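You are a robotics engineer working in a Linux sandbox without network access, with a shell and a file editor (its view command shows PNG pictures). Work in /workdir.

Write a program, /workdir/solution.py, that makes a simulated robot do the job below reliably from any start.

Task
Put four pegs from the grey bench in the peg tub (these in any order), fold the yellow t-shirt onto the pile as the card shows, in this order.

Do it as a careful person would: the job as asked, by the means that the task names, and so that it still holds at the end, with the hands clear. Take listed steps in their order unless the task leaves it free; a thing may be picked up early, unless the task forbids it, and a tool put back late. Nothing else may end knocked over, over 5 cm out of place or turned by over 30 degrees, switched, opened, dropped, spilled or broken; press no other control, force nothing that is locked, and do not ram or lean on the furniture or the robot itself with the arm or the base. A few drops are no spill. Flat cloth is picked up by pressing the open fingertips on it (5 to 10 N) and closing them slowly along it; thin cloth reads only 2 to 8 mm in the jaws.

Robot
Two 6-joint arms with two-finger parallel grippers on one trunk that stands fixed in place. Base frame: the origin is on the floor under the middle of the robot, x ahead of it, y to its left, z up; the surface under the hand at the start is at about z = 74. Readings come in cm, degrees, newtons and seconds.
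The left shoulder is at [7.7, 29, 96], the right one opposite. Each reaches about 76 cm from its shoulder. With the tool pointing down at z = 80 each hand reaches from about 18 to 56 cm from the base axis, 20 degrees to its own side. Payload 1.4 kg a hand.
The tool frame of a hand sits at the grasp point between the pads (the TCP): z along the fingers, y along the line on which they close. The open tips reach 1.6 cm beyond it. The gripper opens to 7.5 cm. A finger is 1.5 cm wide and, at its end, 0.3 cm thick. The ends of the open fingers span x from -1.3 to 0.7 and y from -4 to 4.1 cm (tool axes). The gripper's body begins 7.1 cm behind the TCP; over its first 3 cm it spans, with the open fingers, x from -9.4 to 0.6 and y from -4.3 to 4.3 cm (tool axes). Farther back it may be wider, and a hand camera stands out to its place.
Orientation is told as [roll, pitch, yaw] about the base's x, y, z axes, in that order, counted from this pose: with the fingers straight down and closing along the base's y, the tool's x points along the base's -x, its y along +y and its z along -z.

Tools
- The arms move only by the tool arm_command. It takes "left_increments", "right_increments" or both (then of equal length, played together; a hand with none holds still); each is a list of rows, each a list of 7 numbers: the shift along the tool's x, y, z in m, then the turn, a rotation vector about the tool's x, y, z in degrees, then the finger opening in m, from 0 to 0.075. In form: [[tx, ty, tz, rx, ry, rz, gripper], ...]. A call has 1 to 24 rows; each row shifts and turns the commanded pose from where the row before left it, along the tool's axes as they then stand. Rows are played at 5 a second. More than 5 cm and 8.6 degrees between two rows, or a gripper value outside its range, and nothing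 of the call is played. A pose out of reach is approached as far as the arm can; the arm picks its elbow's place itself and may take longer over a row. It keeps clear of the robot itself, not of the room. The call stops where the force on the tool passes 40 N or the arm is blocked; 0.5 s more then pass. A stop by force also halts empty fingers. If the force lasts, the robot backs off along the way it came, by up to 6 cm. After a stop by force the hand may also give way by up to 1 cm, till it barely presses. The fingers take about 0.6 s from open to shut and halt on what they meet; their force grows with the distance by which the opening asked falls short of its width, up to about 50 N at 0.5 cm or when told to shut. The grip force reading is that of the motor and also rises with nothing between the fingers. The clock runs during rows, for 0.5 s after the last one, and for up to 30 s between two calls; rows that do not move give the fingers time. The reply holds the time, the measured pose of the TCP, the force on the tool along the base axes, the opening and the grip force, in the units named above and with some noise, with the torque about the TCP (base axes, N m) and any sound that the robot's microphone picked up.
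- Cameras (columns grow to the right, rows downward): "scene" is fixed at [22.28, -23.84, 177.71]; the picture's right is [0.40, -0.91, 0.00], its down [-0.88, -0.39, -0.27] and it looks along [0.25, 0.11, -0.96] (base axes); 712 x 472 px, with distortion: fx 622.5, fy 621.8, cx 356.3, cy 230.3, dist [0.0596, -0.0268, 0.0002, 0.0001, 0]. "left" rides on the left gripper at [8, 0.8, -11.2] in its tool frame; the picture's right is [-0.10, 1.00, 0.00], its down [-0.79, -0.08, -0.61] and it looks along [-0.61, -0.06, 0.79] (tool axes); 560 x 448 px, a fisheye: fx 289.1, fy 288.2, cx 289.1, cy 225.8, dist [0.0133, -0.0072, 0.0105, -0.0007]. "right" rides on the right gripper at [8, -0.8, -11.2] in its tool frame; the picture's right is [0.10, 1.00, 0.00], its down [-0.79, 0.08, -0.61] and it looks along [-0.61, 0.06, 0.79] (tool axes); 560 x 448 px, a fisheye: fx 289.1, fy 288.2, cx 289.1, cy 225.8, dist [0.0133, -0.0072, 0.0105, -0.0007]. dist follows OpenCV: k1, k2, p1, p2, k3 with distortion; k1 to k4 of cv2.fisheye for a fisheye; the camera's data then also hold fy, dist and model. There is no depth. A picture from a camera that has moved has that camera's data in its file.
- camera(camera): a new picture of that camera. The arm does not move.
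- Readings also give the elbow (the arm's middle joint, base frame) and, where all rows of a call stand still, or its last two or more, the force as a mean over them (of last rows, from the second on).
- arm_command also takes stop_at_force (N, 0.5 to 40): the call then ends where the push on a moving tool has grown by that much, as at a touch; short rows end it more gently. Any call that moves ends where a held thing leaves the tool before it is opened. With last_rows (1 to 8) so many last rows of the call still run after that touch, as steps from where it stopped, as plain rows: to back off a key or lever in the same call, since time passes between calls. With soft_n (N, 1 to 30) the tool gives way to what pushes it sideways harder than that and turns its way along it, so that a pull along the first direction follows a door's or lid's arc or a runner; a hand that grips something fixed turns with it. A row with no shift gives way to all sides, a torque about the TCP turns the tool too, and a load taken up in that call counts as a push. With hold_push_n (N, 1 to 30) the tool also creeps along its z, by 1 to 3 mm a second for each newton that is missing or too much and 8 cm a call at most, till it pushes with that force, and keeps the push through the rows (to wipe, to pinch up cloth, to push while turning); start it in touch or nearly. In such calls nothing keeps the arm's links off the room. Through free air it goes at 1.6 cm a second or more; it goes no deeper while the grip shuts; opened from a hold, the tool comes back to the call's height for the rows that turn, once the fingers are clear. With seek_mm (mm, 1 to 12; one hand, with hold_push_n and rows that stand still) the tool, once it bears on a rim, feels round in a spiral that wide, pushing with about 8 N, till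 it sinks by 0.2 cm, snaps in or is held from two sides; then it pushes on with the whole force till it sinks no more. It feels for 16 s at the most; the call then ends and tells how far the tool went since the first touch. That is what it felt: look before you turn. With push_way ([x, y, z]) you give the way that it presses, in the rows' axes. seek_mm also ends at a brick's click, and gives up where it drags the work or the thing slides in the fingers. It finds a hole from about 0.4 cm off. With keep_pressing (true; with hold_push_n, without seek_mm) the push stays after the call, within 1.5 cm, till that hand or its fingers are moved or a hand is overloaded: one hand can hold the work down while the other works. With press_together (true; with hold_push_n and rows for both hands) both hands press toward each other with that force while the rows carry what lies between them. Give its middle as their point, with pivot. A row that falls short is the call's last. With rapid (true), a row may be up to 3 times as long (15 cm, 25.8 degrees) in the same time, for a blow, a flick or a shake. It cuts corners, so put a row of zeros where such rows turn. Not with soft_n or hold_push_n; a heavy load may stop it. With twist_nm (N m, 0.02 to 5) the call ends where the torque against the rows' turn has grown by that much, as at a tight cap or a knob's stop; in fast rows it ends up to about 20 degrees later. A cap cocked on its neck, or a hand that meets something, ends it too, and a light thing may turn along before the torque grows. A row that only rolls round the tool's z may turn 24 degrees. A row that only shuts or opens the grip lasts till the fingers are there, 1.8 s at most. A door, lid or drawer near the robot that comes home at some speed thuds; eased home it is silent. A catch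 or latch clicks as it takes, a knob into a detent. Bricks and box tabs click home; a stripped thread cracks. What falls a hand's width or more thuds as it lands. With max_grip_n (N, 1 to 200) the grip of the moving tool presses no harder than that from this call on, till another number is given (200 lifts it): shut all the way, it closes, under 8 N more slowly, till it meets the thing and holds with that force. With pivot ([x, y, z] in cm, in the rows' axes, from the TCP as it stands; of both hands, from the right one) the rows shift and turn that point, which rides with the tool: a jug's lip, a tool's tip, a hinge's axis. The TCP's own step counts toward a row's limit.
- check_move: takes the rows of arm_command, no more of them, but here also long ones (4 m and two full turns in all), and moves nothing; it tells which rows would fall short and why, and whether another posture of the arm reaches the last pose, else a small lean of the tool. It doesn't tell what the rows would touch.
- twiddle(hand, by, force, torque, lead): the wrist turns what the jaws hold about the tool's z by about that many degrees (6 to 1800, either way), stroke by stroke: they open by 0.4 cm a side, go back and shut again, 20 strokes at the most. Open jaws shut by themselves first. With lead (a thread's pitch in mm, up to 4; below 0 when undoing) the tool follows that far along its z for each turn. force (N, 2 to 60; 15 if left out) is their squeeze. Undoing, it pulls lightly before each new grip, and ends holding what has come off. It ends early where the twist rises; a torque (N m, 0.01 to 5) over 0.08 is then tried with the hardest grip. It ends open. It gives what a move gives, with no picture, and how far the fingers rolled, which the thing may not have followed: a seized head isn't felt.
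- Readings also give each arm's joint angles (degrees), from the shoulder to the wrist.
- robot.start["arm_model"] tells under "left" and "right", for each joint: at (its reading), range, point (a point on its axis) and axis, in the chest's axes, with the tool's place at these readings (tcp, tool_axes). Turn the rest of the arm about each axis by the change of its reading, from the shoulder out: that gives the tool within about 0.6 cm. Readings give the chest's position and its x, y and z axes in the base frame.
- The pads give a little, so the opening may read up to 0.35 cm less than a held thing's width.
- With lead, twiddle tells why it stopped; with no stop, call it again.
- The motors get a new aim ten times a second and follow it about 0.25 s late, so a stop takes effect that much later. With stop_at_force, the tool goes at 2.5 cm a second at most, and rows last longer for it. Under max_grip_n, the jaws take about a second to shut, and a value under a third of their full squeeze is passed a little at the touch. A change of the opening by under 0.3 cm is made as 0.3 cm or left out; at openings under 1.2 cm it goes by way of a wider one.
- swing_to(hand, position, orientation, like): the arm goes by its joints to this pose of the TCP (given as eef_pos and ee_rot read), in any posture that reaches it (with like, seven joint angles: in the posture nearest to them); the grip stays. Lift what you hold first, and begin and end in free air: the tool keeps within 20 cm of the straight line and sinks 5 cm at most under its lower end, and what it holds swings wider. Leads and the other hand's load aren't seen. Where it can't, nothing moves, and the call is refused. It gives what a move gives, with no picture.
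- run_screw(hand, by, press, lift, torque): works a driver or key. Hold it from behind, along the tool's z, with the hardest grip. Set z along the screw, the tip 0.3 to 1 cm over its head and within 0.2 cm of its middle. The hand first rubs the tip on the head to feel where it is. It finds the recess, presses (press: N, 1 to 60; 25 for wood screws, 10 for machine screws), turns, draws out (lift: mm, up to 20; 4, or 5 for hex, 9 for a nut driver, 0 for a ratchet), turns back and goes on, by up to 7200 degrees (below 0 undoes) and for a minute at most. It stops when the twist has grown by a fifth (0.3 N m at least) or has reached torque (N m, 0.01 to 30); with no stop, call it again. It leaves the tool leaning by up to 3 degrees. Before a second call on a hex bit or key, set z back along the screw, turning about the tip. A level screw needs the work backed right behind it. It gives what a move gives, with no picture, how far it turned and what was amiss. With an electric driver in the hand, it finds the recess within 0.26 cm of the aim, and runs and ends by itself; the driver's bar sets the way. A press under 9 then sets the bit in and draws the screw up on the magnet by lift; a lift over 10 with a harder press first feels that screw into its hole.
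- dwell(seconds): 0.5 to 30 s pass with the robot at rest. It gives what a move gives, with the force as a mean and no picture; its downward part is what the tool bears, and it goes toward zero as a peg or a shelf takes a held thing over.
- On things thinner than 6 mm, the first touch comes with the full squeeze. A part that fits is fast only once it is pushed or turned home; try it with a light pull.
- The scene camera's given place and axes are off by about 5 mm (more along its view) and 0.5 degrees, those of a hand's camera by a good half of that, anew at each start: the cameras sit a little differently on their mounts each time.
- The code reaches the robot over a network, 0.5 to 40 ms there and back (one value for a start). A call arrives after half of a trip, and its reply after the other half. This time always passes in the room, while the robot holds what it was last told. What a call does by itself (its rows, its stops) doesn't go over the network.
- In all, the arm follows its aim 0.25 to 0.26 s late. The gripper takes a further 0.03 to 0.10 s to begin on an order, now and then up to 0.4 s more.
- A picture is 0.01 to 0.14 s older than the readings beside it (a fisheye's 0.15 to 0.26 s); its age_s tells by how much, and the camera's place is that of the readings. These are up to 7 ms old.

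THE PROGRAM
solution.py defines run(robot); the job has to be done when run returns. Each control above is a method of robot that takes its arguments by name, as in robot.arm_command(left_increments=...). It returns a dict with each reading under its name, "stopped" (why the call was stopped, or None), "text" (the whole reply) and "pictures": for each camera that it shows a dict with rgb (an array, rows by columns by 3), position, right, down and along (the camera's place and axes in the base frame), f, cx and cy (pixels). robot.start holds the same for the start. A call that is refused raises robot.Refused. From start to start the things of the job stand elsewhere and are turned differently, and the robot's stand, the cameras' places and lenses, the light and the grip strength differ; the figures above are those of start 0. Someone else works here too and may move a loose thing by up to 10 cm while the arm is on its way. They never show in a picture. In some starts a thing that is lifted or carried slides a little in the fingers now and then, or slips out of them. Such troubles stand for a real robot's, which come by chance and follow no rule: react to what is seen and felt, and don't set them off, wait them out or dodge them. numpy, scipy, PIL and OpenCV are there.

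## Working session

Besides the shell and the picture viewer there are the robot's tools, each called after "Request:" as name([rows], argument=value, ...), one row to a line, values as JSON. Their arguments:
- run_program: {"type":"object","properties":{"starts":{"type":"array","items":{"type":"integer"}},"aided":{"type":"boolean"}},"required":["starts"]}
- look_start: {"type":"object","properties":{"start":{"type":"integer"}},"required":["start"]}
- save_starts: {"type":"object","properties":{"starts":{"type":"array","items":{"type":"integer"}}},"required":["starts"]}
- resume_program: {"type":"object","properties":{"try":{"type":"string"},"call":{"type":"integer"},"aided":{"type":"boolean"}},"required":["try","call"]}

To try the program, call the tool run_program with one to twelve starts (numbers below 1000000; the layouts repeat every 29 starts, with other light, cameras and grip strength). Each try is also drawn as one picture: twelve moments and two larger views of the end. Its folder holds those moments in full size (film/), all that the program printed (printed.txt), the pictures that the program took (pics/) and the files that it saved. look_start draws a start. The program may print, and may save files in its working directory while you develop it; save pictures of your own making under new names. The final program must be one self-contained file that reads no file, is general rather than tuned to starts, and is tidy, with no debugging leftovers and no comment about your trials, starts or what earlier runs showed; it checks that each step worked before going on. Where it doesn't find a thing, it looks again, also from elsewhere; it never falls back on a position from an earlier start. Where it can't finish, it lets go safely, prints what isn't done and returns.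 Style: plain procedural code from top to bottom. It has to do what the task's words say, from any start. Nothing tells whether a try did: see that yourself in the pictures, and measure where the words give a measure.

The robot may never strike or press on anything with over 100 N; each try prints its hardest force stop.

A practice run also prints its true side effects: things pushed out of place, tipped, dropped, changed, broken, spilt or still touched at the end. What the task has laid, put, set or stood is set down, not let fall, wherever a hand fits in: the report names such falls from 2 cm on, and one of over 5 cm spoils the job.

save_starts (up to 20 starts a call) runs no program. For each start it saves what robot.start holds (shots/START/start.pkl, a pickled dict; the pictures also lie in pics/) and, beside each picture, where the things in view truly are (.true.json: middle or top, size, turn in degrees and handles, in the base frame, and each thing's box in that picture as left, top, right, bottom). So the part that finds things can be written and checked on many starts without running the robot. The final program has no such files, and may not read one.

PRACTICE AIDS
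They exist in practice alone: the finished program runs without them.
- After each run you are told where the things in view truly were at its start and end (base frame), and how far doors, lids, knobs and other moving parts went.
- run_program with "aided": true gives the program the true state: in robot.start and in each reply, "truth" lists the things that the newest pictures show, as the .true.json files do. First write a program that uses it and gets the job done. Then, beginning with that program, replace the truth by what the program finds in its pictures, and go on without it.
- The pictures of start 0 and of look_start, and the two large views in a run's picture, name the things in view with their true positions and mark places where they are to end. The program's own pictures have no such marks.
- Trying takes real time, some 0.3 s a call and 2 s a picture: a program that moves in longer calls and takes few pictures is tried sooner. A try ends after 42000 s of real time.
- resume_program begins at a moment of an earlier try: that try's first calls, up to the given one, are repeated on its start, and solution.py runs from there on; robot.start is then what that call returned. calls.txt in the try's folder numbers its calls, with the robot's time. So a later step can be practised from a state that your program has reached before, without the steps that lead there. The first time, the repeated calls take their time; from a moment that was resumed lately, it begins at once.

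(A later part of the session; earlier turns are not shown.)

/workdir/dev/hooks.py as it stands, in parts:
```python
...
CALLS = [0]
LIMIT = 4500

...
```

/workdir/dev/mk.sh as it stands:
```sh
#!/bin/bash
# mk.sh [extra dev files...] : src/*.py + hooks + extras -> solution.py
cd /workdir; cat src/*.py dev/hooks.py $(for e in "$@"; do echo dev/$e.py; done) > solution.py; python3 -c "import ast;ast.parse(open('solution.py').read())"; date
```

```bash
cd /workdir; sed -n 301,520p src/e_cloth.py; cat src/f_fold.py
```

```text
def plan_hem_lay():
    """Middles between the hands that lay the hanging shirt in its place, over the bench's edge if there is room."""
    hem, collar = state["spread"]
    brink = brink_from(hem, collar)
    if (hem + brink * unit(collar))[0] > PLATE[0] + 7:
        along, height = vec((brink + 4, 49), (brink + 4, 33), (brink + 3, 17), (brink - 3, 12), (brink * 0.65, 8),
                            (brink * 0.35, 5), (1.5, 2.3)).T
    else:
        run = min((hem[0] - PLATE[0] - 2) / -unit(collar)[0], LENGTH + 5)
        along, height = np.vstack([(run, 49), np.linspace((run, min(run + 1, 44)), (1.5, 2.3), 7)]).T
    return at(hem + along[:, None] * unit(collar), BENCH + height), collar


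def plan_lay(span):
    """Middles between the hands that lay out what hangs between them, all of it within reach; and where it trails."""
    end, trail = sampled(np.r_[-60:61:5.0, 120:241:5.0])
    sheet = np.stack(choices(np.linspace(0, 35, 5), np.linspace(-1, 1, 5)), 1)
    sheet[:, 1] *= np.interp(sheet[:, 0], (0, 35), (span / 2 + 2, 17))
    sheet = placed(sheet, end, trail)
    cost = short_of(state["free"][cell(sheet)], 3.5).sum(1) + 0.02 * abs(wrap(trail, 180))
    for middles, width_there in ((end, span), (end + 33 * unit(trail), 24)):
        for hand, points in hold_points(at(middles, 0)[:, None], trail, width_there).items():
            cost += strain(hand, points[:, 0, :2])
    middles = lay_path(end, trail, 38, 39)
    best = best_lay(hold_points(middles, trail, span), cost)
    log("lay two", span, end[best], trail[best], cost[best])  #dev
    return middles[best], trail[best]


def smooth_out(yaw):
    """Set both pinches down and open them outward, so that the fingertips draw the pleats flat."""
    spots = {hand: aim_point(hand)[:2] + 1.6 * pose_of(hand, aim_joints(hand))[1][:2, 2] for hand in HANDS}
    landings = plan_pinches(spots, dict.fromkeys(HANDS, yaw), fussy=2, period=360)
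    if landings:
        move({hand: [shifted(hand, landings[hand][1], 0.2 * UP)] for hand in HANDS}, step=2, rest=1)
        apart = at(2.2 * unit(heading(spots["left"] - spots["right"])), 0)
        move({hand: [shifted(hand, aim_joints(hand), side * apart)] for hand, side in zip(HANDS, (1, -1))},
             step=0.8, opening=PINCH, rest=1)


def lay_by_two(plans, likely_hem):
    """Hang the shirt from two pinches, draw it taut and lay it out: in its place for folding if they hold the hem."""
    span = norm(pose_of("left", plans["left"][1])[0] - pose_of("right", plans["right"][1])[0])
    middles, trail = plan_hem_lay() if likely_hem else plan_lay(max(span, 40))
    approach(plans, PINCH)
    pinch(plans)
    hang = hold_points(middles, trail, max(span - 4, 20))
    lift_to({hand: hang[hand][0] for hand in HANDS}, dict.fromkeys(HANDS, wrap(trail, 180)))
    span = stretch()
    by_hem = abs(span - HEM_SPAN) < 3.7
    log("taut", span, by_hem)  #dev
    middles, trail = plan_hem_lay() if by_hem else plan_lay(span)
    paths, yaws = hold_points(middles, trail, span), dict.fromkeys(HANDS, wrap(trail, 180))
    lift_to({hand: paths[hand][0] for hand in HANDS}, yaws)
    carry({hand: paths[hand][1:] for hand in HANDS}, yaws, step=3.2 if by_hem else 4.6)
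    if by_hem:
        smooth_out(wrap(trail, 180))
    release(HANDS)
    state["shirt"] = norm(GRID - middles[-1, :2] - 18 * unit(trail)) < 5
    state["held"] = np.array([paths[hand][-1, :2] for hand in HANDS])
    return by_hem


def lay_by_one(places, inward, trails):
    """Lay the shirt as a strip from the first of these corners that can be pinched, if possible by a single layer."""
    tried = 0
    for place, way, trail in zip(places, inward, trails):
        spot = place + 2.3 * unit(way)
        options = {hand: pinch_options(hand, spot, way, 0.2, 180) for hand in HANDS}
        hand = min(HANDS, key=lambda hand: options[hand][0].min(initial=np.inf))
        if not len(options[hand][0]):
            continue
        plans, path = {hand: options[hand][1][0]}, plan_strip(hand, trail)
        park(OTHER[hand])
        approach(plans, PINCH)
        pinch(plans)
        tried += 1
        if width(hand) < 0.6 or tried == min(len(places), 2):
            lay_strip(hand, path)
            return
        release([hand])
    raise Trouble("no corner of the shirt could be pinched")


def find_hem():
    """The two corners of the hem and the heading from it toward the collar, if the hem lies open."""
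    places, _, _ = corners_of(state["shirt"])
    inside = depth(state["shirt"])
    best = 0, None
    for first, second in itertools.permutations(places, 2):
        span, middle, collar = norm(second - first), (first + second) / 2, heading(second - first) + 90
        if BREADTH - 6 < span < BREADTH + 3:
            edge = np.stack(choices(0, np.linspace(-0.5, 0.5, 13) * span), 1)
            sides = [np.stack(choices(np.arange(2, 15, 2), side * span / 2), 1) for side in (-1, 1)]
            edge, *sides = (abs(inside[cell(placed(line, middle, collar))]) for line in (edge, *sides))
            filled = inside[cell(middle + 9 * unit(collar))] > 6
            score = 4 - edge.max() - min(side.mean() for side in sides) - 0.4 * max(side.mean() for side in sides)
            if filled and score > best[0]:
                best = score, (np.array([first, second]), collar)
    log("hem", best[0])  #dev
    return best[1]


def shows_print(colours, hem, collar):
    """Whether the print shows on the chest of a shirt with the middle of its hem here."""
    along, across = ((GRID - hem) @ unit(collar + turn) for turn in (0, 90))
    chest = (along > 15) & (along < 26) & (abs(across) < 8) & (depth(state["shirt"]) > 1.5)
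    return (chest & (colours[..., 2] > colours[..., 0])).sum() * CELL ** 2 > 5


def lies_flat(hem, collar):
    """Whether the shirt covers its whole shape, as far as that is on the bench, with both sleeves out."""
    shape = np.vstack([np.stack(choices(np.arange(2, 35, 2), np.arange(-14, 15, 2)), 1),
                       [[32, 16.3], [32, -16.3], [38.5, 0], [39, 6], [39, -6]]])
    where = cell(placed(shape, hem, collar))
    along, across = ((GRID[state["shirt"]] - hem) @ unit(collar + turn) for turn in (0, 90))
    stray = (along < -3) | (along < 20) & (abs(across) > 17.5) | (along > LENGTH + 3)
    log("flat", shape[~state["shirt"][where] & state["bench"][where]][:6], stray.sum())  #dev
    return (state["shirt"][where] | ~state["bench"][where]).all() and stray.sum() * CELL ** 2 < 2


def plan_hem_pinches(corners, collar, face_up):
    """Pinches at the hem's corners from which it is laid face down: None if the hands would have to cross."""
    spots = corners + 1.9 * unit(heading(corners[::-1] - corners)) + unit(collar)
    spots = spots if face_up else spots[::-1]
    yaw = heading(spots[0] - spots[1]) - 90
    if abs(wrap(yaw)) < 115:
        return plan_pinches(dict(zip(HANDS, spots)), dict.fromkeys(HANDS, yaw), fussy=1, period=360)


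def next_pair():
    """Pinches at the two corners that should open the shirt further, and whether they may be those of the hem."""
    places, inward, _ = corners_of(state["shirt"])
    held, pairs = state["held"], []
    last_span = norm(held[-1] - held[0])
    trailing = abs((places - held[0]) @ unit(heading(held[-1] - held[0]) + 90))
    for new, old in itertools.permutations(range(len(places)), 2):
        span, off = norm(places[new] - places[old]), norm(held - places[old]).min()
        if len(held) == 1 and span > 40:
            pairs.append((span, new, old, False))
        elif last_span > 37 and min(trailing[[new, old]]) > 22 and 23 < span < 34:
            pairs.append((100 + trailing[[new, old]].sum(), new, old, True))
        elif len(held) == 2 and trailing[new] > 12 and off < 8 and span > 20:
            pairs.append((trailing[new] - 0.3 * off + span * (-0.3 if 29 < last_span < 37 else 0.3), new, old, False))
    for _, new, old, likely_hem in sorted(pairs, reverse=True)[:6]:
        order = sorted((new, old), key=lambda k: -places[k, 1])
        plans = plan_pinches(dict(zip(HANDS, places[order] + 2.3 * unit(inward[order]))), dict(zip(HANDS, inward[order])))
        if plans:
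            log("pair", places[order], likely_hem)  #dev
            return plans, likely_hem


def lay_by_a_corner(attempt):
    """Lay the shirt from the corner that trailed last time, or else from a sharp and near one."""
    places, inward, angles = corners_of(state["shirt"])
    cost = angles + norm(places) + 5 * np.minimum(strain("left", places), strain("right", places))
    if len(state["held"]):
        cost -= 5 * norm(places[:, None] - state["held"]).min(1)
    elif attempt:
        cost += 40 * np.random.default_rng(attempt).random(len(cost))
    order = np.argsort(cost)
    lay_by_one(places[order], inward[order], itertools.repeat(ALL_ROUND))


def spread_shirt():
    """Open the shirt, corner by corner, till it lies flat and face down; give the middle of its hem and its heading."""
    state["held"] = np.zeros((0, 2))
    by_hem, hem_lays, walks = False, 0, 0
    for attempt in range(30):
        colours = see_shirt()
        if by_hem:
            hem, collar = middle_line(*state["spread"], {1: BREADTH / 2, -1: BREADTH / 2})
            if lies_flat(hem, collar) and not shows_print(colours, hem, collar):
                return hem, collar
        hem_lays, by_hem = hem_lays + 1 if by_hem else 0, False
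        try:
            found, pair = find_hem(), None
            if found:
                corners, collar = found
                face_up = shows_print(colours, corners.mean(0), collar)
                plans = plan_hem_pinches(corners, collar, face_up)
                if not plans and not face_up and len(state["held"]) == 2 and abs(wrap(collar)) < 90:
                    plans = plan_hem_pinches(corners, collar, True)
                log("face up", face_up, collar, bool(plans))  #dev
                if plans and hem_lays < 3:
                    by_hem, walks = lay_by_two(plans, True), 0
                    continue
                if face_up or hem_lays:
                    trails = [way * (1 if face_up else -1) + np.arange(-30, 31, 5.0) for way in (-90, 90)]
                    lay_by_one(corners, (collar - 45, collar + 45), trails)
                    walks = 0
                    continue
            if len(state["held"]) and walks < 5:
                pair = next_pair()
            if pair:
                by_hem, walks = lay_by_two(*pair), walks + 1
            else:
                lay_by_a_corner(attempt)
                walks = 0
        except Trouble as trouble:
            log("trouble", trouble)  #dev
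            state["held"] = np.zeros((0, 2))
            let_go()
    raise Trouble("the shirt could not be spread")


# ---------------------------------------------------------------- folding

def edges(hem, collar, stations):
    """How far the shirt reaches to either side of its middle line, at these distances from its hem."""
    across = np.arange(-30, 30, CELL)
    inside = state["shirt"][cell(placed(np.stack(choices(stations, across), 1), hem, collar))].reshape(len(across), -1)
    return np.stack([across[inside.argmax(0)], across[::-1][inside[::-1].argmax(0)]]) * inside.any(0)


def ends(hem, collar, places):
    """Where the shirt begins and ends along its length, at these distances from its middle line."""
    return 20 - edges(hem + 20 * unit(collar), collar + 90, places)[::-1]


def reach_of(hem, collar, side, stations):
    return side * edges(hem, collar, stations)[int(side > 0)]


def middle_line(hem, collar, halves):
    """The middle of the hem and the heading of the collar, measured from the sides that are {side: this far out}."""
    stations = np.arange(8, 24.0 if min(halves.values()) > 12 else 34.0)
    for _ in range(2):
        middles = np.mean([side * (reach_of(hem, collar, side, stations) - half) for side, half in halves.items()], 0)
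        slope, offset = np.polyfit(stations, middles, 1)
        hem, collar = hem + offset * unit(collar + 90), collar + np.degrees(np.arctan(slope))
    return hem + np.median(ends(hem, collar, np.arange(-5, 6.0))[0]) * unit(collar), collar


def arc(shift, height, landing):
    """Distances and heights along an arc that ends this far above the bench."""
    shares = np.linspace(0, 1, 13)[1:]
    return shift * (1 - np.cos(np.pi * shares)) / 2, height * np.sin(np.pi * shares) ** 1.3 + landing * shares


def plan_flap(hand, spot, way, shift, tilt):
    """Cost, pinch and postures that take an edge at a spot over in an arc, the tool tilting back toward the fold."""
    costs, plans = (values[:150] for values in pinch_options(hand, spot, way + 90, 1, 180))
    along, height = arc(shift, 0.36 * shift, 0.5)
    tilts = turned(at(unit(way + 90), 0) * np.linspace(0, tilt, len(along) + 1)[1:, None])
    axes = tilts @ pose_of(hand, plans[:, 1])[1][:, None]
    tips = spot + along[:, None] * unit(way)
    ways = tilted(hand, at(tips - 1.6 * axes[..., :2, 2], BENCH + height + tip_drop(axes, 0.3)), axes)
    forced = np.degrees(np.arccos((pose_of(hand, ways)[1][..., 2] * axes[..., 2]).sum(-1).clip(-1, 1))).max(1)
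    costs = np.where(headroom(hand, ways).min(1) > -0.5, costs + forced, np.inf)
    best = np.argsort(costs)[:1]
    return costs[best].min(initial=np.inf), plans[best], ways[best]


def fold_edge(hem, collar, side, station, line, tilt):
    """Take the shirt's side, at this distance from the hem, over a fold this far from the middle line."""
    stations = station + vec(0, 1, 2)
    for _ in range(3):
        outer = reach_of(hem, collar, side, stations).mean()
        if outer < line + 3.5:
            return
        spot = placed(vec((station, side * (outer - 1.1))), hem, collar)[0]
        shift = 2 * (max(outer, BREADTH / 2) - line) - 4.6
        options = {(hand, less): plan_flap(hand, spot, collar - 90 * side, shift, tilt - less)
                   for hand in HANDS for less in {0, tilt / 2, tilt}}
        hand, less = min(options, key=lambda option: options[option][0] + option[1])
        cost, plans, ways = options[hand, less]
        log("flap", hand, side, station, outer, line, shift, tilt - less, cost)  #dev
        if np.isinf(cost):
            raise Trouble("a fold is out of reach")
        plans = {hand: plans[0]}
        park(OTHER[hand])
        found = approach(plans, PINCH)[hand]
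        pinch(plans)
        move({hand: shifted(hand, ways[0], found)}, step=3, rest=1)
        back = -pose_of(hand, aim_joints(hand))[1][:, 2]
        move({hand: [shifted(hand, aim_joints(hand), UP * (tilt - less) / 60)]}, opening=2.5, rest=1)
        move({hand: [shifted(hand, aim_joints(hand), 4 * back)]}, step=2)
        rise([hand], 5)
        see_shirt()
        log("edges", edges(hem, collar, np.arange(2, 40, 6.0)))  #dev
    raise Trouble("a side would not stay folded")


def fold_sides(hem, collar):
    """Fold each side in, first at the hem and then by the sleeve; give the strip's middle line."""
    half, tight = STRIP / 2, 1.1
    fold_edge(hem, collar, 1, 2.5, half - 0.3, 0)
    hem, collar = middle_line(hem, collar, {-1: BREADTH / 2})
    fold_edge(hem, collar, 1, 32, half - tight, 45)
    hem, collar = middle_line(hem, collar, {-1: BREADTH / 2})
    fold_edge(hem, collar, -1, 2.5, half - 0.3, 0)
    first = np.median(reach_of(hem, collar, 1, np.arange(18, 30.0)))
    log("first", first)  #dev
    fold_edge(hem, collar, -1, 32, np.clip(STRIP - first, half - 1.5, half + 1.5) - tight, 45)
    return middle_line(hem, collar, {1: half, -1: half})


def fold_hem(hem, collar):
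    """Fold the hem up to the collar by its corners, first drawing the shirt back where it lies too near the robot."""
    sides = edges(hem, collar, np.arange(1.5, 4)).mean(1) + (1.4, -1.4)
    spots = placed(np.stack([ends(hem, collar, sides)[0].clip(-1.5, 2) + 1.4, sides], 1), hem, collar)
    too_near = 24.5 - (spots + HEM_SHIFT * unit(collar))[:, 0].min()
    draw = np.clip(max(too_near, LENGTH - 4 - brink_from(hem, collar)), 0, 9)
    along, height = arc(HEM_SHIFT, 16, 1.5)
    height[:6] = np.maximum(height, 2.1 * np.minimum(along, draw))[:6]
    path = at(short_of(draw, along)[:, None] * unit(collar), height)
    plans = plan_pinches(dict(zip(HANDS, spots)), dict(zip(HANDS, (collar + 135, collar - 135))), fussy=1)
    yaws = plans and {hand: level_yaw(hand, plans[hand][1]) + spin for hand, spin in zip(HANDS, (-70, 70))}
    landings = plans and plan_pinches(dict(zip(HANDS, spots + path[-1, :2])), yaws, 1.5, 360)
    log("hem fold", sides, spots, draw, bool(plans), bool(landings))  #dev
    if not landings:
        raise Trouble("the hem fold is out of reach")
    shares = np.linspace(0, 1, len(path) + 1)[1:, None]
    for splay in (0, 6, 12, 18, 24):
        ways = {}
        for hand, side in zip(HANDS, (-1, 1)):
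            both = np.array([plans[hand][1], landings[hand][1]])
            first, last = pose_of(hand, both)[0]
            points = first + path + (last - first - at(path[-1, :2], 0)) * shares + PRESS * UP
            apart = turned(at(-side * unit(collar), 0) * splay * np.sin(np.pi * shares).clip(0, 0.6) / 0.6)
            ways[hand] = tilted(hand, points, apart @ pose_of(hand, between(both, shares[:, 0]))[1])
        if gap(ways).min() > 2.2:
            break
    else:
        raise Trouble("the hem fold is out of reach")
    found = approach(plans, PINCH)
    pinch(plans)
    move({hand: shifted(hand, ways[hand], found[hand]) for hand in HANDS}, step=3, rest=1)
    release(HANDS)
    state["shirt"] = norm(GRID - hem - (32 - draw) * unit(collar)) < 5


def find_fold(place, collar):
    """The middle of the fold of a shirt that is folded in half about here, the heading from it, and its breadth."""
    across = np.arange(-6, 6.5, 0.5)
    for _ in range(2):
        place = place + np.median(edges(place, collar, np.arange(3, 12.0)).mean(0)) * unit(collar + 90)
        slope, offset = np.polyfit(across, ends(place, collar, across)[0], 1)
        place, collar = place + offset * unit(collar), collar - np.degrees(np.arctan(slope))
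    sides = edges(place, collar, np.arange(2, 15.0))
    return place, collar, np.percentile(sides[1] - sides[0], 80)


def fold_shirt():
    """Spread the shirt and fold it to the size of those on the pile, anew if need be; give its fold and heading."""
    for attempt in range(FOLD_TRIES):
        hem, collar = spread_shirt()
        checkpoint("flat")  #dev
        try:
            hem, collar = fold_sides(hem, collar)
            checkpoint("sides")  #dev
            fold_hem(hem, collar)
            see_shirt(BENCH + 1.2)
            fold, collar, breadth = find_fold(hem + ends(hem, collar, np.zeros(1))[0] * unit(collar), collar)
            log("packet", fold, collar, breadth, edges(fold, collar, np.arange(1, 24, 3.0)), ends(fold, collar, np.arange(-8, 9, 4.0)))  #dev
            checkpoint("hem")  #dev
            if abs(breadth - state["pile"][4]) < 2.2 or attempt == FOLD_TRIES - 1:
                return fold, collar
        except Trouble as trouble:
            log("trouble", trouble)  #dev
            let_go()
    raise Trouble("the shirt could not be folded")
```

```bash
cd /workdir; cat src/g_pile.py; cat dev/fake.py
```

```text
# ---------------------------------------------------------------- the pile

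def plan_turn(fold, collar, surface, pile):
    """Postures for both hands: over the shirt's fold, on it, up to a pile's far edge, and down onto that pile."""
    middle, angle, length = pile[:2], pile[2], pile[3]
    inward, height = np.array([[-1.6, 23], [-1.6, 16.5], [4.4, 11.5], [10.4, 7], [16.4, 2.6], [length - 1.6, 1.2]]).T
    lay = at(middle + (length / 2 - inward[:, None]) * unit(angle), state["pile_top"] + height)
    back, height = np.array([[1.1, 4], [1.1, 0.3 - PRESS], [2, 6], [4, 13], [6, 20], [7, lay[0, 2] - surface]]).T
    lift = at(fold + back[:, None] * unit(collar), surface + height)
    path = np.concatenate([lift, np.linspace(lift[-1], lay[0], 5)[1:], lay[1:]])
    ahead = angle + wrap(collar - angle, 180)
    spin, tilt = (np.interp(np.arange(len(path)), (5, 9, 13), values)[:, None]
                  for values in (vec(0, 1, 1) * (angle - ahead), (0, 25, 45)))
    flip, lean = choices((90, -90), np.arange(0, 46, 4))
    ways, costs = {}, {}
    for hand, side in zip(HANDS, (1, -1)):
        axes = tool(ahead + flip, lean, ahead - 90 * side)[:, None]
        axes = turned(UP * spin) @ turned(at(unit(ahead - 90), 0) * tilt) @ axes
        tips = path[:, :2] + 6.5 * side * unit(ahead + 90 + spin[:, 0])
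        tcp = at(tips - 1.6 * axes[..., :2, 2], path[:, 2] + tip_drop(axes, 0))
        ways[hand] = np.concatenate([solve(hand, tcp[:, :2], axes[:, :2]), tilted(hand, tcp[:, 2:], axes[:, 2:])], 1)
        costs[hand] = np.where(headroom(hand, ways[hand]).min(1) > -0.5, lean ** 2, np.inf)
    apart = gap({"left": ways["left"][:, None], "right": ways["right"]}).min(-1)
    cost = np.where(apart > 2.8, costs["left"][:, None] + costs["right"], np.inf)
    if np.isfinite(cost).any():
        best = {hand: ways[hand][k] for hand, k in zip(HANDS, np.unravel_index(cost.argmin(), cost.shape))}
        return [{hand: best[hand][part] for hand in HANDS} for part in (slice(2), slice(2, 10), slice(10, None))]


def easy_angle(place):
    """The heading, near to the one it had, in which the pile is easiest to push home from this place."""
    home = state["pile_home"]
    return home[2] + np.clip(wrap(heading(home[:2] - place) - home[2], 90), -12, 12)


def plan_dock(fold, collar):
    """The nearest place and heading for the pile at which both hands can lay the shirt on it, with some to spare."""
    pile = state["pile"]
    middle, angle = sampled(np.arange(-40, 41, 5.0), 40000)
    rim = np.stack(choices((-0.5, 0, 0.5), (-0.5, 0, 0.5)), 1) * pile[3:]
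    shares = np.linspace(0.2, 1, 5)[:, None]
    way = cell(placed(rim, pile[:2] + (middle - pile[:2]) * shares[..., None], pile[2] + (angle - pile[2]) * shares))
    things = state["shirt"] | (state["card"] > 0) | (norm(GRID - state["tub"]) < TUB_RADIUS)
    hang = placed(vec((pile[3] / 2 + 2, 6.5), (pile[3] / 2 + 6, 10), (pile[3] / 2 + 6, -10)), middle, angle)
    cost = norm(middle - pile[:2]) + 0.2 * abs(angle - easy_angle(middle))
    cost += 3 * (short_of(-depth(things)[way], 4).max((0, 2)) + short_of(depth(state["bench"])[way][-1], 3).max(1))
    cost += 0.5 * state["card"][cell(hang)].max(1) + 5 * short_of(-norm(hang[:, 0] - BASE["left"][:2]), -72)
    for k in np.argsort(cost)[:600:8]:
        beyond = middle[k] + 2 * unit(bearing("left", middle[k]))
        if all(plan_turn(fold, collar, BENCH, np.r_[place, angle[k], pile[3:]]) for place in (beyond, middle[k])):
            log("dock", middle[k], angle[k], cost[k])  #dev
            return middle[k], angle[k]
    raise Trouble("there is no place where both hands reach the pile")


def plan_slide_of_pile(hand, spots, yaws, leans, height):
    """Cost and postures that take the open, level fingertips through these spots with the best of these yaws."""
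    axes = tool(yaws[..., None], leans[:, None])
    ways = solve(hand, at(spots[:, None] - 1.6 * axes[..., :2, 2], height + tip_drop(axes, WIDE)), axes)
    cost = abs(leans[:, None]) + short_of(ways[..., 2], 35) + 0.05 * abs(ways[..., 5])
    cost[headroom(hand, ways) < -0.5] = np.inf
    best = cost.min(2).mean(1).argmin()
    return cost[best].min(1).mean(), ways[best, np.arange(len(spots)), cost[best].argmin(1)]


def easiest_slide(*task):
    options = {hand: plan_slide_of_pile(hand, *task) for hand in HANDS}
    hand = min(HANDS, key=lambda hand: options[hand][0])
    return options[hand][0], hand, options[hand][1]


def fetch_pile(fold, collar):
    """Press on the pile and draw it over the bench, till both hands can lay the shirt on it."""
    goal = None
    for _ in range(10):
        middle, angle = state["pile"][:2], state["pile"][2]
        spare = np.r_[0.7 * unit(bearing("left", middle)), 0, 0, 0]
        if all(plan_turn(fold, collar, BENCH, state["pile"] + more) for more in (spare, 0)):
            return
        if goal is None or norm(goal[0] - middle) < 1.5:
            goal = plan_dock(fold, collar)
        shift = (goal[0] - middle) * min(1.1, 14 / norm(goal[0] - middle))
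        shares = np.linspace(0, 1, 5)
        yaw, sign = choices(np.arange(-180, 180, 10), (1, -1))
        yaws = yaw[:, None] + np.clip(1.2 * wrap(goal[1] - angle), -20, 20) * shares
        for nearer in (0, 2, 4):
            spots = middle - nearer * unit(bearing(nearest_hand(middle), middle)) + shift * shares[:, None]
            cost, hand, way = easiest_slide(spots, yaws, sign[:, None] * np.arange(0, 54, 3.0), state["pile_top"] - DRAG_PRESS)
            if np.isfinite(cost):
                break
        else:
            raise Trouble("the pile is out of reach")
        park(OTHER[hand])
        travel({hand: shifted(hand, way[0], 5 * UP)}, opening=WIDE)
        press({hand: way[0]}, DRAG_PRESS)
        move({hand: shifted(hand, way[1:], aim_point(hand) - pose_of(hand, way[0])[0])}, step=2, rest=1)
        log("dragged", hand, middle, shift, lag(hand))  #dev
        rise([hand], 6)
        state["pile"] = seek(nearest_hand(middle + shift), find_pile, middle + shift, "the pile")
        tell("slid")  #dev
        map_things()
    raise Trouble("the pile could not be drawn within reach")


def see_stack():
    """Middle, heading, length and breadth of the shirt that lies on the pile."""
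    state["shirt"] = norm(GRID - state["pile"][:2]) < 5
    see_shirt(state["pile_top"] + 1.5)
    middle, angle, *sides = box_of(opened(state["shirt"], 2))
    off = wrap(angle - state["pile"][2], 90)
    tell("stack")  #dev
    return np.r_[middle, state["pile"][2] + off, sides[::-1] if abs(wrap(angle - state["pile"][2], 180)) > 45 else sides]


def put_on_pile(fold, collar):
    """Hang the shirt from the corners of its fold and lay it on the pile, which turns it over; again if it lies off."""
    surface, target = BENCH, state["pile"].copy()
    for _ in range(3):
        planned = plan_turn(fold, collar, surface, target)
        if not planned:
            break
        plans, over, down = planned
        approach(plans, 4, surface + 1.2)
        pinch(plans, 4)
        move(over, step=3, rest=3)
        move(down, step=2.2, rest=1)
        log("laid", *[lag(h) for h in HANDS], *[width(h) for h in HANDS])  #dev
        grip(HANDS, 2.2, rest=1)
        move({hand: [shifted(hand, aim_joints(hand), at(-4 * unit(target[2]), 2.5))] for hand in HANDS}, step=2)
        rise(HANDS, 6)
        off = see_stack() - state["pile"]
        log("off", off)  #dev
        if norm(off[:2]) < 1.2 and abs(off[2]) < 5:
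            return off
        target[:3] -= 0.8 * np.clip(off[:3], (-3, -3, -8), (3, 3, 8))
        surface, collar = state["pile_top"], state["pile"][2] + off[2]
        fold, collar, _ = find_fold(state["pile"][:2] + off[:2] - 11 * unit(collar), collar)
    if surface == BENCH:
        raise Trouble("the folded shirt cannot be brought to the pile")
    return off


def push_pile_home(off):
    """Push the pile by the edge of its lowest shirt back to where it stood; the shirt on it lies this much off."""
    home = state["pile_home"]
    for _ in range(12):
        middle, angle = state["pile"][:2], state["pile"][2]
        shift = home[:2] - middle
        if norm(shift) < 2.5 and abs(wrap(angle - home[2])) < 20:
            return
        shares = np.linspace(0, 1, 5)
        options = []
        for normal, half in zip(angle + np.arange(0, 360, 90), state["pile"][[3, 4, 3, 4]] / 2):
            slant = np.clip(wrap(heading(shift) - normal), -28, 28)
            far = min(shift @ unit(normal + slant), 14)
            spins = np.clip(wrap(easy_angle(middle) - angle), -1.3 * far, 1.3 * far) * shares
            spots = middle + far * shares[:, None] * unit(normal + slant)
            spots -= half / np.cos(np.radians(slant)) * unit(normal + slant + spins)
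            spots, yaws = np.vstack([spots[0] - 4 * unit(normal), spots]), normal + np.r_[0, spins]
            if far > 1.5:
                cost, hand, way = easiest_slide(spots, np.stack([yaws + 180, yaws]), vec((-28, -24), (46, 48)), BENCH + 0.5)
                options.append((cost / 10 + norm(shift - far * unit(normal + slant)), hand, way, normal + spins[-1],
                                np.r_[far * unit(normal + slant), spins[-1], 0, 0]))
        cost, hand, way, normal, step = min(options, key=lambda option: option[0], default=[np.inf] * 5)
        if np.isinf(cost):
            break
        park(OTHER[hand])
        travel({hand: shifted(hand, way[0], 8 * UP)}, opening=WIDE)
        move({hand: way[:1]}, step=2.5, rest=1)
        move({hand: shifted(hand, way[1:], -UP * min(lag(hand)[2], 0))}, step=2, rest=1)
        log("pushed", hand, way[0], normal, step, lag(hand))  #dev
        move({hand: [shifted(hand, aim_joints(hand), at(-3.5 * unit(normal), 1))]}, step=2)
        rise([hand], 8)
        state["pile"] = state["pile"] + step
        state["pile"][:3] = (see_stack() - off)[:3]
        log("pile now", state["pile"])  #dev
        map_things()
    if norm(state["pile"][:2] - home[:2]) > 4:
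        raise Trouble("the pile is not back in its place")


# ---------------------------------------------------------------- the job

def run(robot):
    robot = Counted(robot)  #dev
    wake(robot)
    steps = ["put the pegs in the tub", "fold the shirt", "lay the shirt on the pile", "put the pile and the tub back"]
    try:
        views = get_to_know()
        state.update(home=state["tub"], pile_home=state["pile"].copy())
        checkpoint("known")  #dev
        stow_pegs(views)
        steps.pop(0)
        state["spread"] = hem, collar = plan_spread()
        clear_tub_from(work_area(hem, collar))
        state["heap"] = 0
        map_things()
        checkpoint("pegs")  #dev
        fold, collar = fold_shirt()
        steps.pop(0)
        fetch_pile(fold, collar)
        checkpoint("docked")  #dev
        off = put_on_pile(fold, collar)
        checkpoint("pile")  #dev
        steps.pop(0)
        push_pile_home(off)
        put_tub_back()
        steps.pop(0)
        for hand in HANDS:
            park(hand)
    except (Trouble, robot.Refused) as trouble:
        log(traceback.format_exc())  #dev
        let_go()
        print(f"Stopped, as {trouble}. Not done: {'; '.join(steps)}.")
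    except Exception:  #dev
        log(traceback.format_exc())  #dev
    pickle.dump(state.get("views"), open("views.pkl", "wb"))  #dev
"""Dry run of solution.py against a kinematic stand-in with a painted bench, to catch coding errors."""
import sys,os,pickle,importlib.util,numpy as np,cv2
sys.path.insert(0,'/workdir/dev')
import util
from scipy.spatial.transform import Rotation as Rot
spec=importlib.util.spec_from_file_location('sol','/workdir/solution.py'); S=importlib.util.module_from_spec(spec); spec.loader.exec_module(S)
D=np.diag([-1.,1,-1]); G=S.GRID
HALF=[(0,15.5),(27,15.5),(26,19),(34,24),(41,15.5),(44,5),(42,0)]; TEE=np.array(HALF+[(a,-b) for a,b in HALF[-2::-1]],float)
def poly(im,P,col):
    r,c=S.cell(P); cv2.fillPoly(im,[np.stack([c,r],1)],col)
def rect(a,b): return np.array([[a,b],[a,-b],[-a,-b],[-a,b]])/2
class Fake:
    class Refused(Exception): pass
    def __init__(s,i):
        s.start=pickle.load(open(f'/workdir/shots/{i}/start.pkl','rb')); T=util.truth(i); s.start['truth']=T; s.r=dict(s.start); s.t=0
        s.P={h:[np.array(s.r[h+'_eef_pos']),Rot.from_euler('xyz',s.r[h+'_ee_rot'],degrees=True).as_matrix()@D] for h in S.HANDS}
        s.mount={h:((s.start['pictures'][h]['position']-p)@R,R.T@S.frame_of(s.start['pictures'][h])) for h,(p,R) in s.P.items()}
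        s.bench,s.card,s.pile,c=pickle.load(open(f'/workdir/tmp/map{i}.pkl','rb'))
        s.pegs=[[np.array(t['centre'][:2]),t['yaw']] for t in T if t['name']=='peg']; s.tub=np.array([t for t in T if t['name']=='peg tub'][0]['centre'][:2])
        s.shirt=S.placed(np.array([[10,2],[4,10],[-8,8],[-10,-5],[2,-11.]]),c,0); s.held={}; s.n=0; s.print=None
        p=s.start['pictures']['left']; u,v=np.meshgrid(np.arange(560),np.arange(448)); s.rays={}
        for h in S.HANDS:
            p=s.start['pictures'][h]; a=(u-p['cx'])/p['f']; b=(v-p['cy'])/p['fy']; d=np.hypot(a,b)+1e-9; t=d.copy()
            for _ in range(4): t=d/np.polyval([*p['dist'][::-1],1],t*t)
            s.rays[h]=np.stack([np.sin(t)*a/d,np.sin(t)*b/d,np.cos(t)],-1)
    def reply(s):
        for h,(p,R) in s.P.items():
            q=p.copy(); q[2]=max(q[2],(77.5 if S.norm(p[:2]-s.pile[0])<10 else 74)+S.tip_drop(R,3.5))
            if len(s.held)==2:
                d=p-s.P[S.OTHER[h]][0]; q-=d/S.norm(d)*max(0,S.norm(d)-s.span)*0.4
            s.r[h+'_eef_pos']=list(map(float,q.round(2))); s.r[h+'_ee_rot']=list(map(float,Rot.from_matrix(R@D).as_euler('xyz',degrees=True)))
        s.r['time']=round(s.t,1); s.r['text']=''; s.r['stopped']=None; return dict(s.r)
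    def arm_command(s,**k):
        let=[]
        for h in S.HANDS:
            rows=k.get(h+'_increments')
            if rows is None: continue
            assert 1<=len(rows)<=24; m=3 if k.get('rapid') else 1
            for r in rows:
                assert np.linalg.norm(r[:3])<=0.05*m and np.linalg.norm(r[3:6])<=8.6*m and 0<=r[6]<=0.075,r
                p,R=s.P[h]; s.P[h]=[p+R@np.array(r[:3])*100,R@Rot.from_rotvec(r[3:6],degrees=True).as_matrix()]
                q,Q=s.P[h]
                if max(p[2],q[2])<80.5 and S.norm(p[:2]-s.pile[0])<6 and r[6]>0.07:
                    s.pile=[s.pile[0]+0.9*(q-p)[:2],s.pile[1]+0.8*S.wrap(S.heading(Q[:,1])-S.heading(R[:,1]))]
            p=s.P[h][0]; n=len(rows)
            if r[6]==0 and h not in s.held and p[2]<78.5 and s.r[h+'_width']>0:
                near=[k for k,g in enumerate(s.pegs) if S.norm(g[0]-p[:2])<3]
                if near: s.pegs.pop(near[0]); s.held[h]=('peg',1.6)
                elif S.norm(s.tub-p[:2])<7: s.held[h]=('tub',.3,s.tub-p[:2])
                else: s.held[h]=('cloth',.3); s.span=25 if s.n>=3 else 44
            if r[6]>0 and h in s.held:
                what=s.held.pop(h)
                if what[0]=='tub': s.tub=p[:2]+what[2]
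                if what[0]=='cloth': let.append(p[:2])
            s.r[h+'_width']=s.held[h][1] if h in s.held else r[6]*100
            if len(rows)>5: s.way=s.P[h][0][:2]-s.last if hasattr(s,'last') else np.array([1.,0]); s.last=s.P[h][0][:2]
        if let and s.n<9:
            s.n+=1; m=np.mean(let,0); a=S.heading(-s.way); s.print=None
            if len(let)==2: a=S.heading(let[0]-let[1])+90; a+=180*(S.unit(a)@s.way>0)
            s.shirt=S.placed({1:np.array([[-2,0],[20,6],[46,0],[20,-6.]]),2:np.array([[-2,23],[30,5],[-2,-23.]]),3:np.array([[-2,23],[4,15.5],[34,15.5],[34,-15.5],[4,-15.5],[-2,-23.]])}.get(s.n,TEE-(1.5,0)),m,a)
            if s.n==3 and int(sys.argv[1])%2: s.print=S.placed(rect(3,10)+(11,0),m,a)
            if s.n>3 and abs(S.unit(a)[0])<.5: s.shirt=S.placed(rect(22,31)+(9.5,0),m,a)
        s.t+=n*0.2+0.5; return s.reply()
    def camera(s,camera):
        h=camera.replace('scene','left'); p,R=s.P[h]; pos=p+R@s.mount[h][0]; F=R@s.mount[h][1]; w=s.rays[h]@F.T; out=None
        for z in (74,75,76.2,77.5):
            im=np.zeros(G.shape[:2]+(3,),np.uint8)
            if z==74:
                im[:]=(130,105,90); im[s.bench]=125; im[s.card>0]=215; poly(im,s.shirt,(190,150,50))
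                if s.print is not None: poly(im,s.print,(70,90,150))
            if z==75:
                for c,a in s.pegs: poly(im,S.placed(rect(7.4,1.6),c,a),(190,155,120))
            if z==76.2: im[S.norm(G-s.tub)<5.6]=(160,35,30)
            if z==77.5: poly(im,S.placed(rect(22,18),*s.pile[:2]),(60,115,90)); poly(im,S.placed(rect(6,6)-(4,0),*s.pile[:2]),(200,200,200))
            P=pos+w*((z-pos[2])/np.minimum(w[...,2],-1e-3))[...,None]
            v=cv2.remap(im,((75-P[...,1])*4).astype(np.float32),((100-P[...,0])*4).astype(np.float32),cv2.INTER_NEAREST)
            out=v if out is None else np.where(v.any(-1)[...,None],v,out)
        return {'pictures':{h:dict(s.start['pictures'][h],rgb=out,position=pos,right=F[:,0],down=F[:,1],along=F[:,2])},'truth':s.start['truth']}
    def dwell(s,seconds): s.t+=seconds; return s.reply()
if __name__=='__main__':
    i=sys.argv[1]; os.makedirs(f'/workdir/tmp/f{i}',exist_ok=True); os.chdir(f'/workdir/tmp/f{i}'); open('log.txt','w')
    f=Fake(int(i)); S.run(f); print(i,round(f.t))
```

```bash
cd /workdir; sed -i 's/^LIMIT = 4500/LIMIT = 7500/' dev/hooks.py; dev/mk.sh; cd dev; (time timeout 550 python3 fake.py 12) 2>&1 | tail -20 & (time timeout 550 python3 fake.py 0) 2>&1 | tail -20; wait; tail -50 /workdir/tmp/f12/log.txt | cut -c1-250; cat off.py
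```

```text
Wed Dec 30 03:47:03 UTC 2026
Stopped, as the shirt could not be folded. Not done: fold the shirt; lay the shirt on the pile; put the pile and the tub back.
0 484

real	0m43.677s
user	0m38.247s
sys	0m2.757s
Stopped, as the shirt could not be spread. Not done: fold the shirt; lay the shirt on the pile; put the pile and the tub back.
12 1562

real	1m30.547s
user	1m21.560s
sys	0m5.128s
907:1314/78 strip right [48.0,15.2] -90.0 -0.6
911:1321/79 shifts [0.0,0.0,0.0]
913:1323/79 press [-0.0,-0.0,0.7]
914:1324/79 shut 0.3
936:1359/80 seen 26 area 693 0.2 80.5
936:1359/80 hem 3.0999999046325684
936:1359/80 face up False 270.0 False
936:1359/81 strip right [48.0,15.2] -90.0 -0.6
940:1366/81 shifts [0.0,0.0,0.0]
942:1369/81 press [-0.0,-0.0,0.7]
943:1370/81 shut 0.3
965:1405/82 seen 27 area 693 0.2 80.5
965:1405/82 hem 3.0999999046325684
965:1405/83 face up False 270.0 False
965:1405/83 strip right [48.0,15.2] -90.0 -0.6
969:1412/83 shifts [0.0,0.0,0.0]
971:1414/83 press [-0.0,-0.0,0.7]
972:1415/83 shut 0.3
994:1451/84 seen 28 area 693 0.2 80.5
994:1451/84 hem 3.0999999046325684
994:1451/84 face up False 270.0 False
994:1451/85 strip right [48.0,15.2] -90.0 -0.6
998:1458/85 shifts [0.0,0.0,0.0]
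1000:1460/85 press [-0.0,-0.0,0.7]
1001:1461/85 shut 0.3
1023:1496/86 seen 29 area 693 0.2 80.5
1023:1496/87 hem 3.0999999046325684
1023:1496/87 face up False 270.0 False
1023:1496/87 strip right [48.0,15.2] -90.0 -0.6
1027:1504/87 shifts [0.0,0.0,0.0]
1029:1506/87 press [-0.0,-0.0,0.7]
1030:1507/87 shut 0.3
1052:1542/89 seen 30 area 693 0.2 80.5
1052:1542/89 hem 3.0999999046325684
1052:1542/89 face up False 270.0 False
1052:1542/89 strip right [48.0,15.2] -90.0 -0.6
1056:1549/89 shifts [0.0,0.0,0.0]
1058:1552/89 press [-0.0,-0.0,0.7]
1059:1552/89 shut 0.3
1063:1562/89 Traceback (most recent call last):
  File "/workdir/solution.py", line 1890, in run
    fold, collar = fold_shirt()
                   ~~~~~~~~~~^^
  File "/workdir/solution.py", line 1674, in fold_shirt
    hem, collar = spread_shirt()
                  ~~~~~~~~~~~~^^
  File "/workdir/solution.py", line 1530, in spread_shirt
    raise Trouble("the shirt could not be spread")
sol.Trouble: the shirt could not be spread

"""offline access to src/*"""
import sys,glob,pickle,time,types; sys.path.insert(0,'/workdir/dev')
import util
for f in sorted(glob.glob('/workdir/src/*.py')): exec(compile(open(f).read(),f,'exec'))
QUIET=[0]
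def log(*a):
    if not QUIET[0]: print(*[np.round(x, 1).tolist() if isinstance(x, (np.ndarray, np.floating, float)) else x for x in a])
def boot(st): wake(types.SimpleNamespace(start=pickle.load(open(f'/workdir/shots/{st%29}/start.pkl','rb'))))
def views10(st):
    import an10
    boot(st); V,pegs=an10.load(st); out=[]
    for h,tag,cam,rj,aj,oj in V:
        if tag=='quick': continue
        place,frame=state['mount'][h]; axes=frame_of(cam)@frame.T
        out.append(dict(cam,hand=h,tag=tag,motors=solve(h,cam['position']-axes@place,axes,limited=False),hidden=SHUT_FINGERS,other=oj))
    return out,pegs
def show(colours): return np.clip(np.exp(colours)*130,0,255).astype(np.uint8)
def px(xy):
    r,c=cell(np.asarray(xy,float)[...,:2]); return np.stack([c,r],-1).astype(np.int32)
def save(ims,n,name='s',scale=1):
    im=util.grid(ims,n)
    if scale!=1: im=cv2.resize(im,None,fx=scale,fy=scale,interpolation=cv2.INTER_AREA)
    cv2.imwrite(f'/workdir/tmp/{name}.png',im[...,::-1])
import zlib,os,re
def load_run(run,st):
    """views of a run with pictures, state offsets set from log"""
    d=f'/workdir/runs/{run}_start{st}'; boot(st)
    V=pickle.load(open(d+'/views.pkl','rb')); F=sorted((f for f in glob.glob(d+'/pics/*.png') if not os.path.basename(f).startswith('000')),key=lambda f:int(os.path.basename(f).split('_')[0]))
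    assert len(V)==len(F),(len(V),len(F))
    import json
    for h in HANDS:
        p=json.load(open(d+f'/pics/000_{h}.json')); p={k:np.array(v) if isinstance(v,list) else v for k,v in p.items()}
    F=[f for v,f in zip(V,F) if v]; V=[v for v in V if v]
    for v,f in zip(V,F): v['rgb']=cv2.imread(f)[...,::-1].copy(); v['call']=int(os.path.basename(f).split('_')[0])-1
    m=re.search(r'(\d+):.*calibrated \d+ \S+ (\[.*?\]) (\[.*?\])',open(d+'/log.txt').read())
    if m:
        x=np.array(eval(m[2])).reshape(2,9)
        for h,e in zip(HANDS,x): state['offsets'][h],state['skew'][h]=e[:6],e[6:]
        state['pile_top']=eval(m[3])[2]; state['cal_call']=int(m[1])
    for h in HANDS:
        S=[v for v in V[:14] if v['hand']==h]
        if S: learn_tint(S)
    return V
def load_ck(run,st,name='known'):
    boot(st); saved=pickle.loads(zlib.decompress(open(f'/workdir/runs/{run}_start{st}/ck_{name}.pkl','rb').read()))
    state.update({k: v for k, v in saved.items() if k not in ('aim', 'opening', 'kept', 'truth')}); state['card']=state['card'].astype(float); map_things()
```

```bash
cd /workdir; grep -v -E "shifts|press|shut" tmp/f0/log.txt | tail -50 | cut -c1-250; grep -v -E "shifts|press|shut|span" tmp/f12/log.txt | sed -n 20,60p | cut -c1-200
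```

```text
230:254/32 hem 0
230:254/32 pair [[47.5,11.7],[47.5,-33.2]] False
230:254/32 lay two 40.3 [64.8,-6.5] 185.0 14.2
240:267/33 span 36.3 -0.0
241:268/33 span 39.3 0.0
242:268/33 span 42.3 0.0
243:269/33 span 45.3 1.1
244:270/33 span 48.3 3.5
244:270/33 taut 44.4 False
244:270/33 lay two 44.4 [64.8,-6.5] 185.0 13.7
255:285/33 seen 3 area 737 0.2 80.5
255:285/34 hem 0
255:285/34 pair [[64.2,15.4],[35.9,-14.0]] False
255:285/34 lay two 40 [64.8,-6.5] 185.0 14.2
265:298/34 span 31.9 0.0
266:298/34 span 34.9 -0.0
267:299/34 span 37.9 0.0
268:300/34 span 40.9 -0.0
269:301/34 span 43.9 -0.0
270:302/34 span 46.9 2.3
270:302/34 taut 44.1 False
270:302/35 lay two 44.1 [64.8,-6.5] 185.0 13.7
284:319/35 seen 4 area 1159 0.2 80.5
284:319/35 hem 2.799999952316284
284:319/35 face up False 5.2 True
294:330/36 span 22.5 -0.0
295:331/36 span 25.5 0.4
296:332/36 span 28.5 2.8
296:332/36 taut 25.2 True
323:379/38 seen 5 area 1332 0.2 80.5
323:379/38 flat [] 0
323:379/38 checkpoint flat
323:379/38 flap right 1 2.5 15.3 8.0 10.1 0 19.0
353:424/39 seen 6 area 563 0.2 80.5
353:424/39 edges [[2.5,2.5,2.8,-0.0,-0.0,-0.0,-0.0],[24.8,24.8,25.0,0.0,0.0,0.0,0.0]]
353:424/39 flap right 1 2.5 24.7 8.0 28.7 0 29.5
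377:454/41 seen 7 area 608 0.2 80.5
377:454/41 edges [[-6.8,-6.8,-6.5,-0.0,-0.0,-0.0,-0.0],[15.5,15.2,15.5,0.0,0.0,0.0,0.0]]
377:454/41 flap right 1 2.5 15.3 8.0 10.1 0 19.0
401:484/42 seen 8 area 559 0.2 80.5
401:484/42 edges [[2.5,2.5,2.8,-0.0,-0.0,-0.0,-0.0],[24.5,24.5,24.8,0.0,0.0,0.0,0.0]]
401:484/42 trouble a side would not stay folded
401:484/42 Traceback (most recent call last):
  File "/workdir/solution.py", line 1890, in run
    fold, collar = fold_shirt()
                   ~~~~~~~~~~^^
  File "/workdir/solution.py", line 1689, in fold_shirt
    raise Trouble("the shirt could not be folded")
sol.Trouble: the shirt could not be folded

134:139/27 took 1.6 [0.0,0.0,-0.0]
138:143/27 tub [67.0,4.0] 1.6 [[68.2, 3.5, 76.3]]
140:146/27 drop [0.0,0.0,-0.0]
145:151/28 peg left [46.5,-10.3] 172.3 18.7 [[46.5, -10.3, 74.8]]
148:154/28 took 1.6 [0.0,0.0,-0.0]
152:158/28 tub [67.0,4.0] 1.6 [[68.2, 3.5, 76.3]]
154:161/28 drop [0.0,0.0,-0.0]
194:205/30 pegs 4
194:205/30 spread at [68.2,1.0] 180.0 5.699999809265137
200:214/31 rim left 0.3 [67.0,4.0] [66.0,33.0] [-21.5,68.7,48.5,42.1,88.4,-110.2]
206:223/31 checkpoint pegs
213:231/32 seen 1 area 281 0.2 80.5
213:231/32 hem 0
213:231/32 strip right [48.0,15.2] -90.0 -0.6
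234:263/33 seen 2 area 296 0.2 80.5
234:263/33 hem 0
234:263/33 pair [[47.8,16.0],[47.8,-29.2]] False
234:263/33 lay two 40.6 [29.8,0.2] 0.0 5.2
248:281/34 taut 44.4 False
248:281/34 lay two 44.4 [29.8,0.2] 0.0 5.2
267:308/35 seen 3 area 740 0.2 80.5
267:308/35 hem 0
267:308/35 pair [[59.0,5.2],[28.1,-21.9]] False
267:308/35 lay two 40 [29.8,0.2] 0.0 5.2
282:327/36 taut 44.2 False
282:327/36 lay two 44.2 [29.8,0.2] 0.0 5.2
298:352/37 seen 4 area 257 0.2 80.5
298:352/37 hem 0
298:352/37 strip right [48.0,15.2] -90.0 -0.6
327:400/39 seen 5 area 693 0.2 80.5
327:400/39 hem 3.0999999046325684
327:400/39 face up False 270.0 False
327:400/39 strip right [48.0,15.2] -90.0 -0.6
356:445/41 seen 6 area 693 0.2 80.5
356:445/41 hem 3.0999999046325684
356:445/41 face up False 270.0 False
356:445/41 strip right [48.0,15.2] -90.0 -0.6
385:491/43 seen 7 area 693 0.2 80.5
385:491/43 hem 3.0999999046325684
385:491/43 face up False 270.0 False
385:491/43 strip right [48.0,15.2] -90.0 -0.6
```

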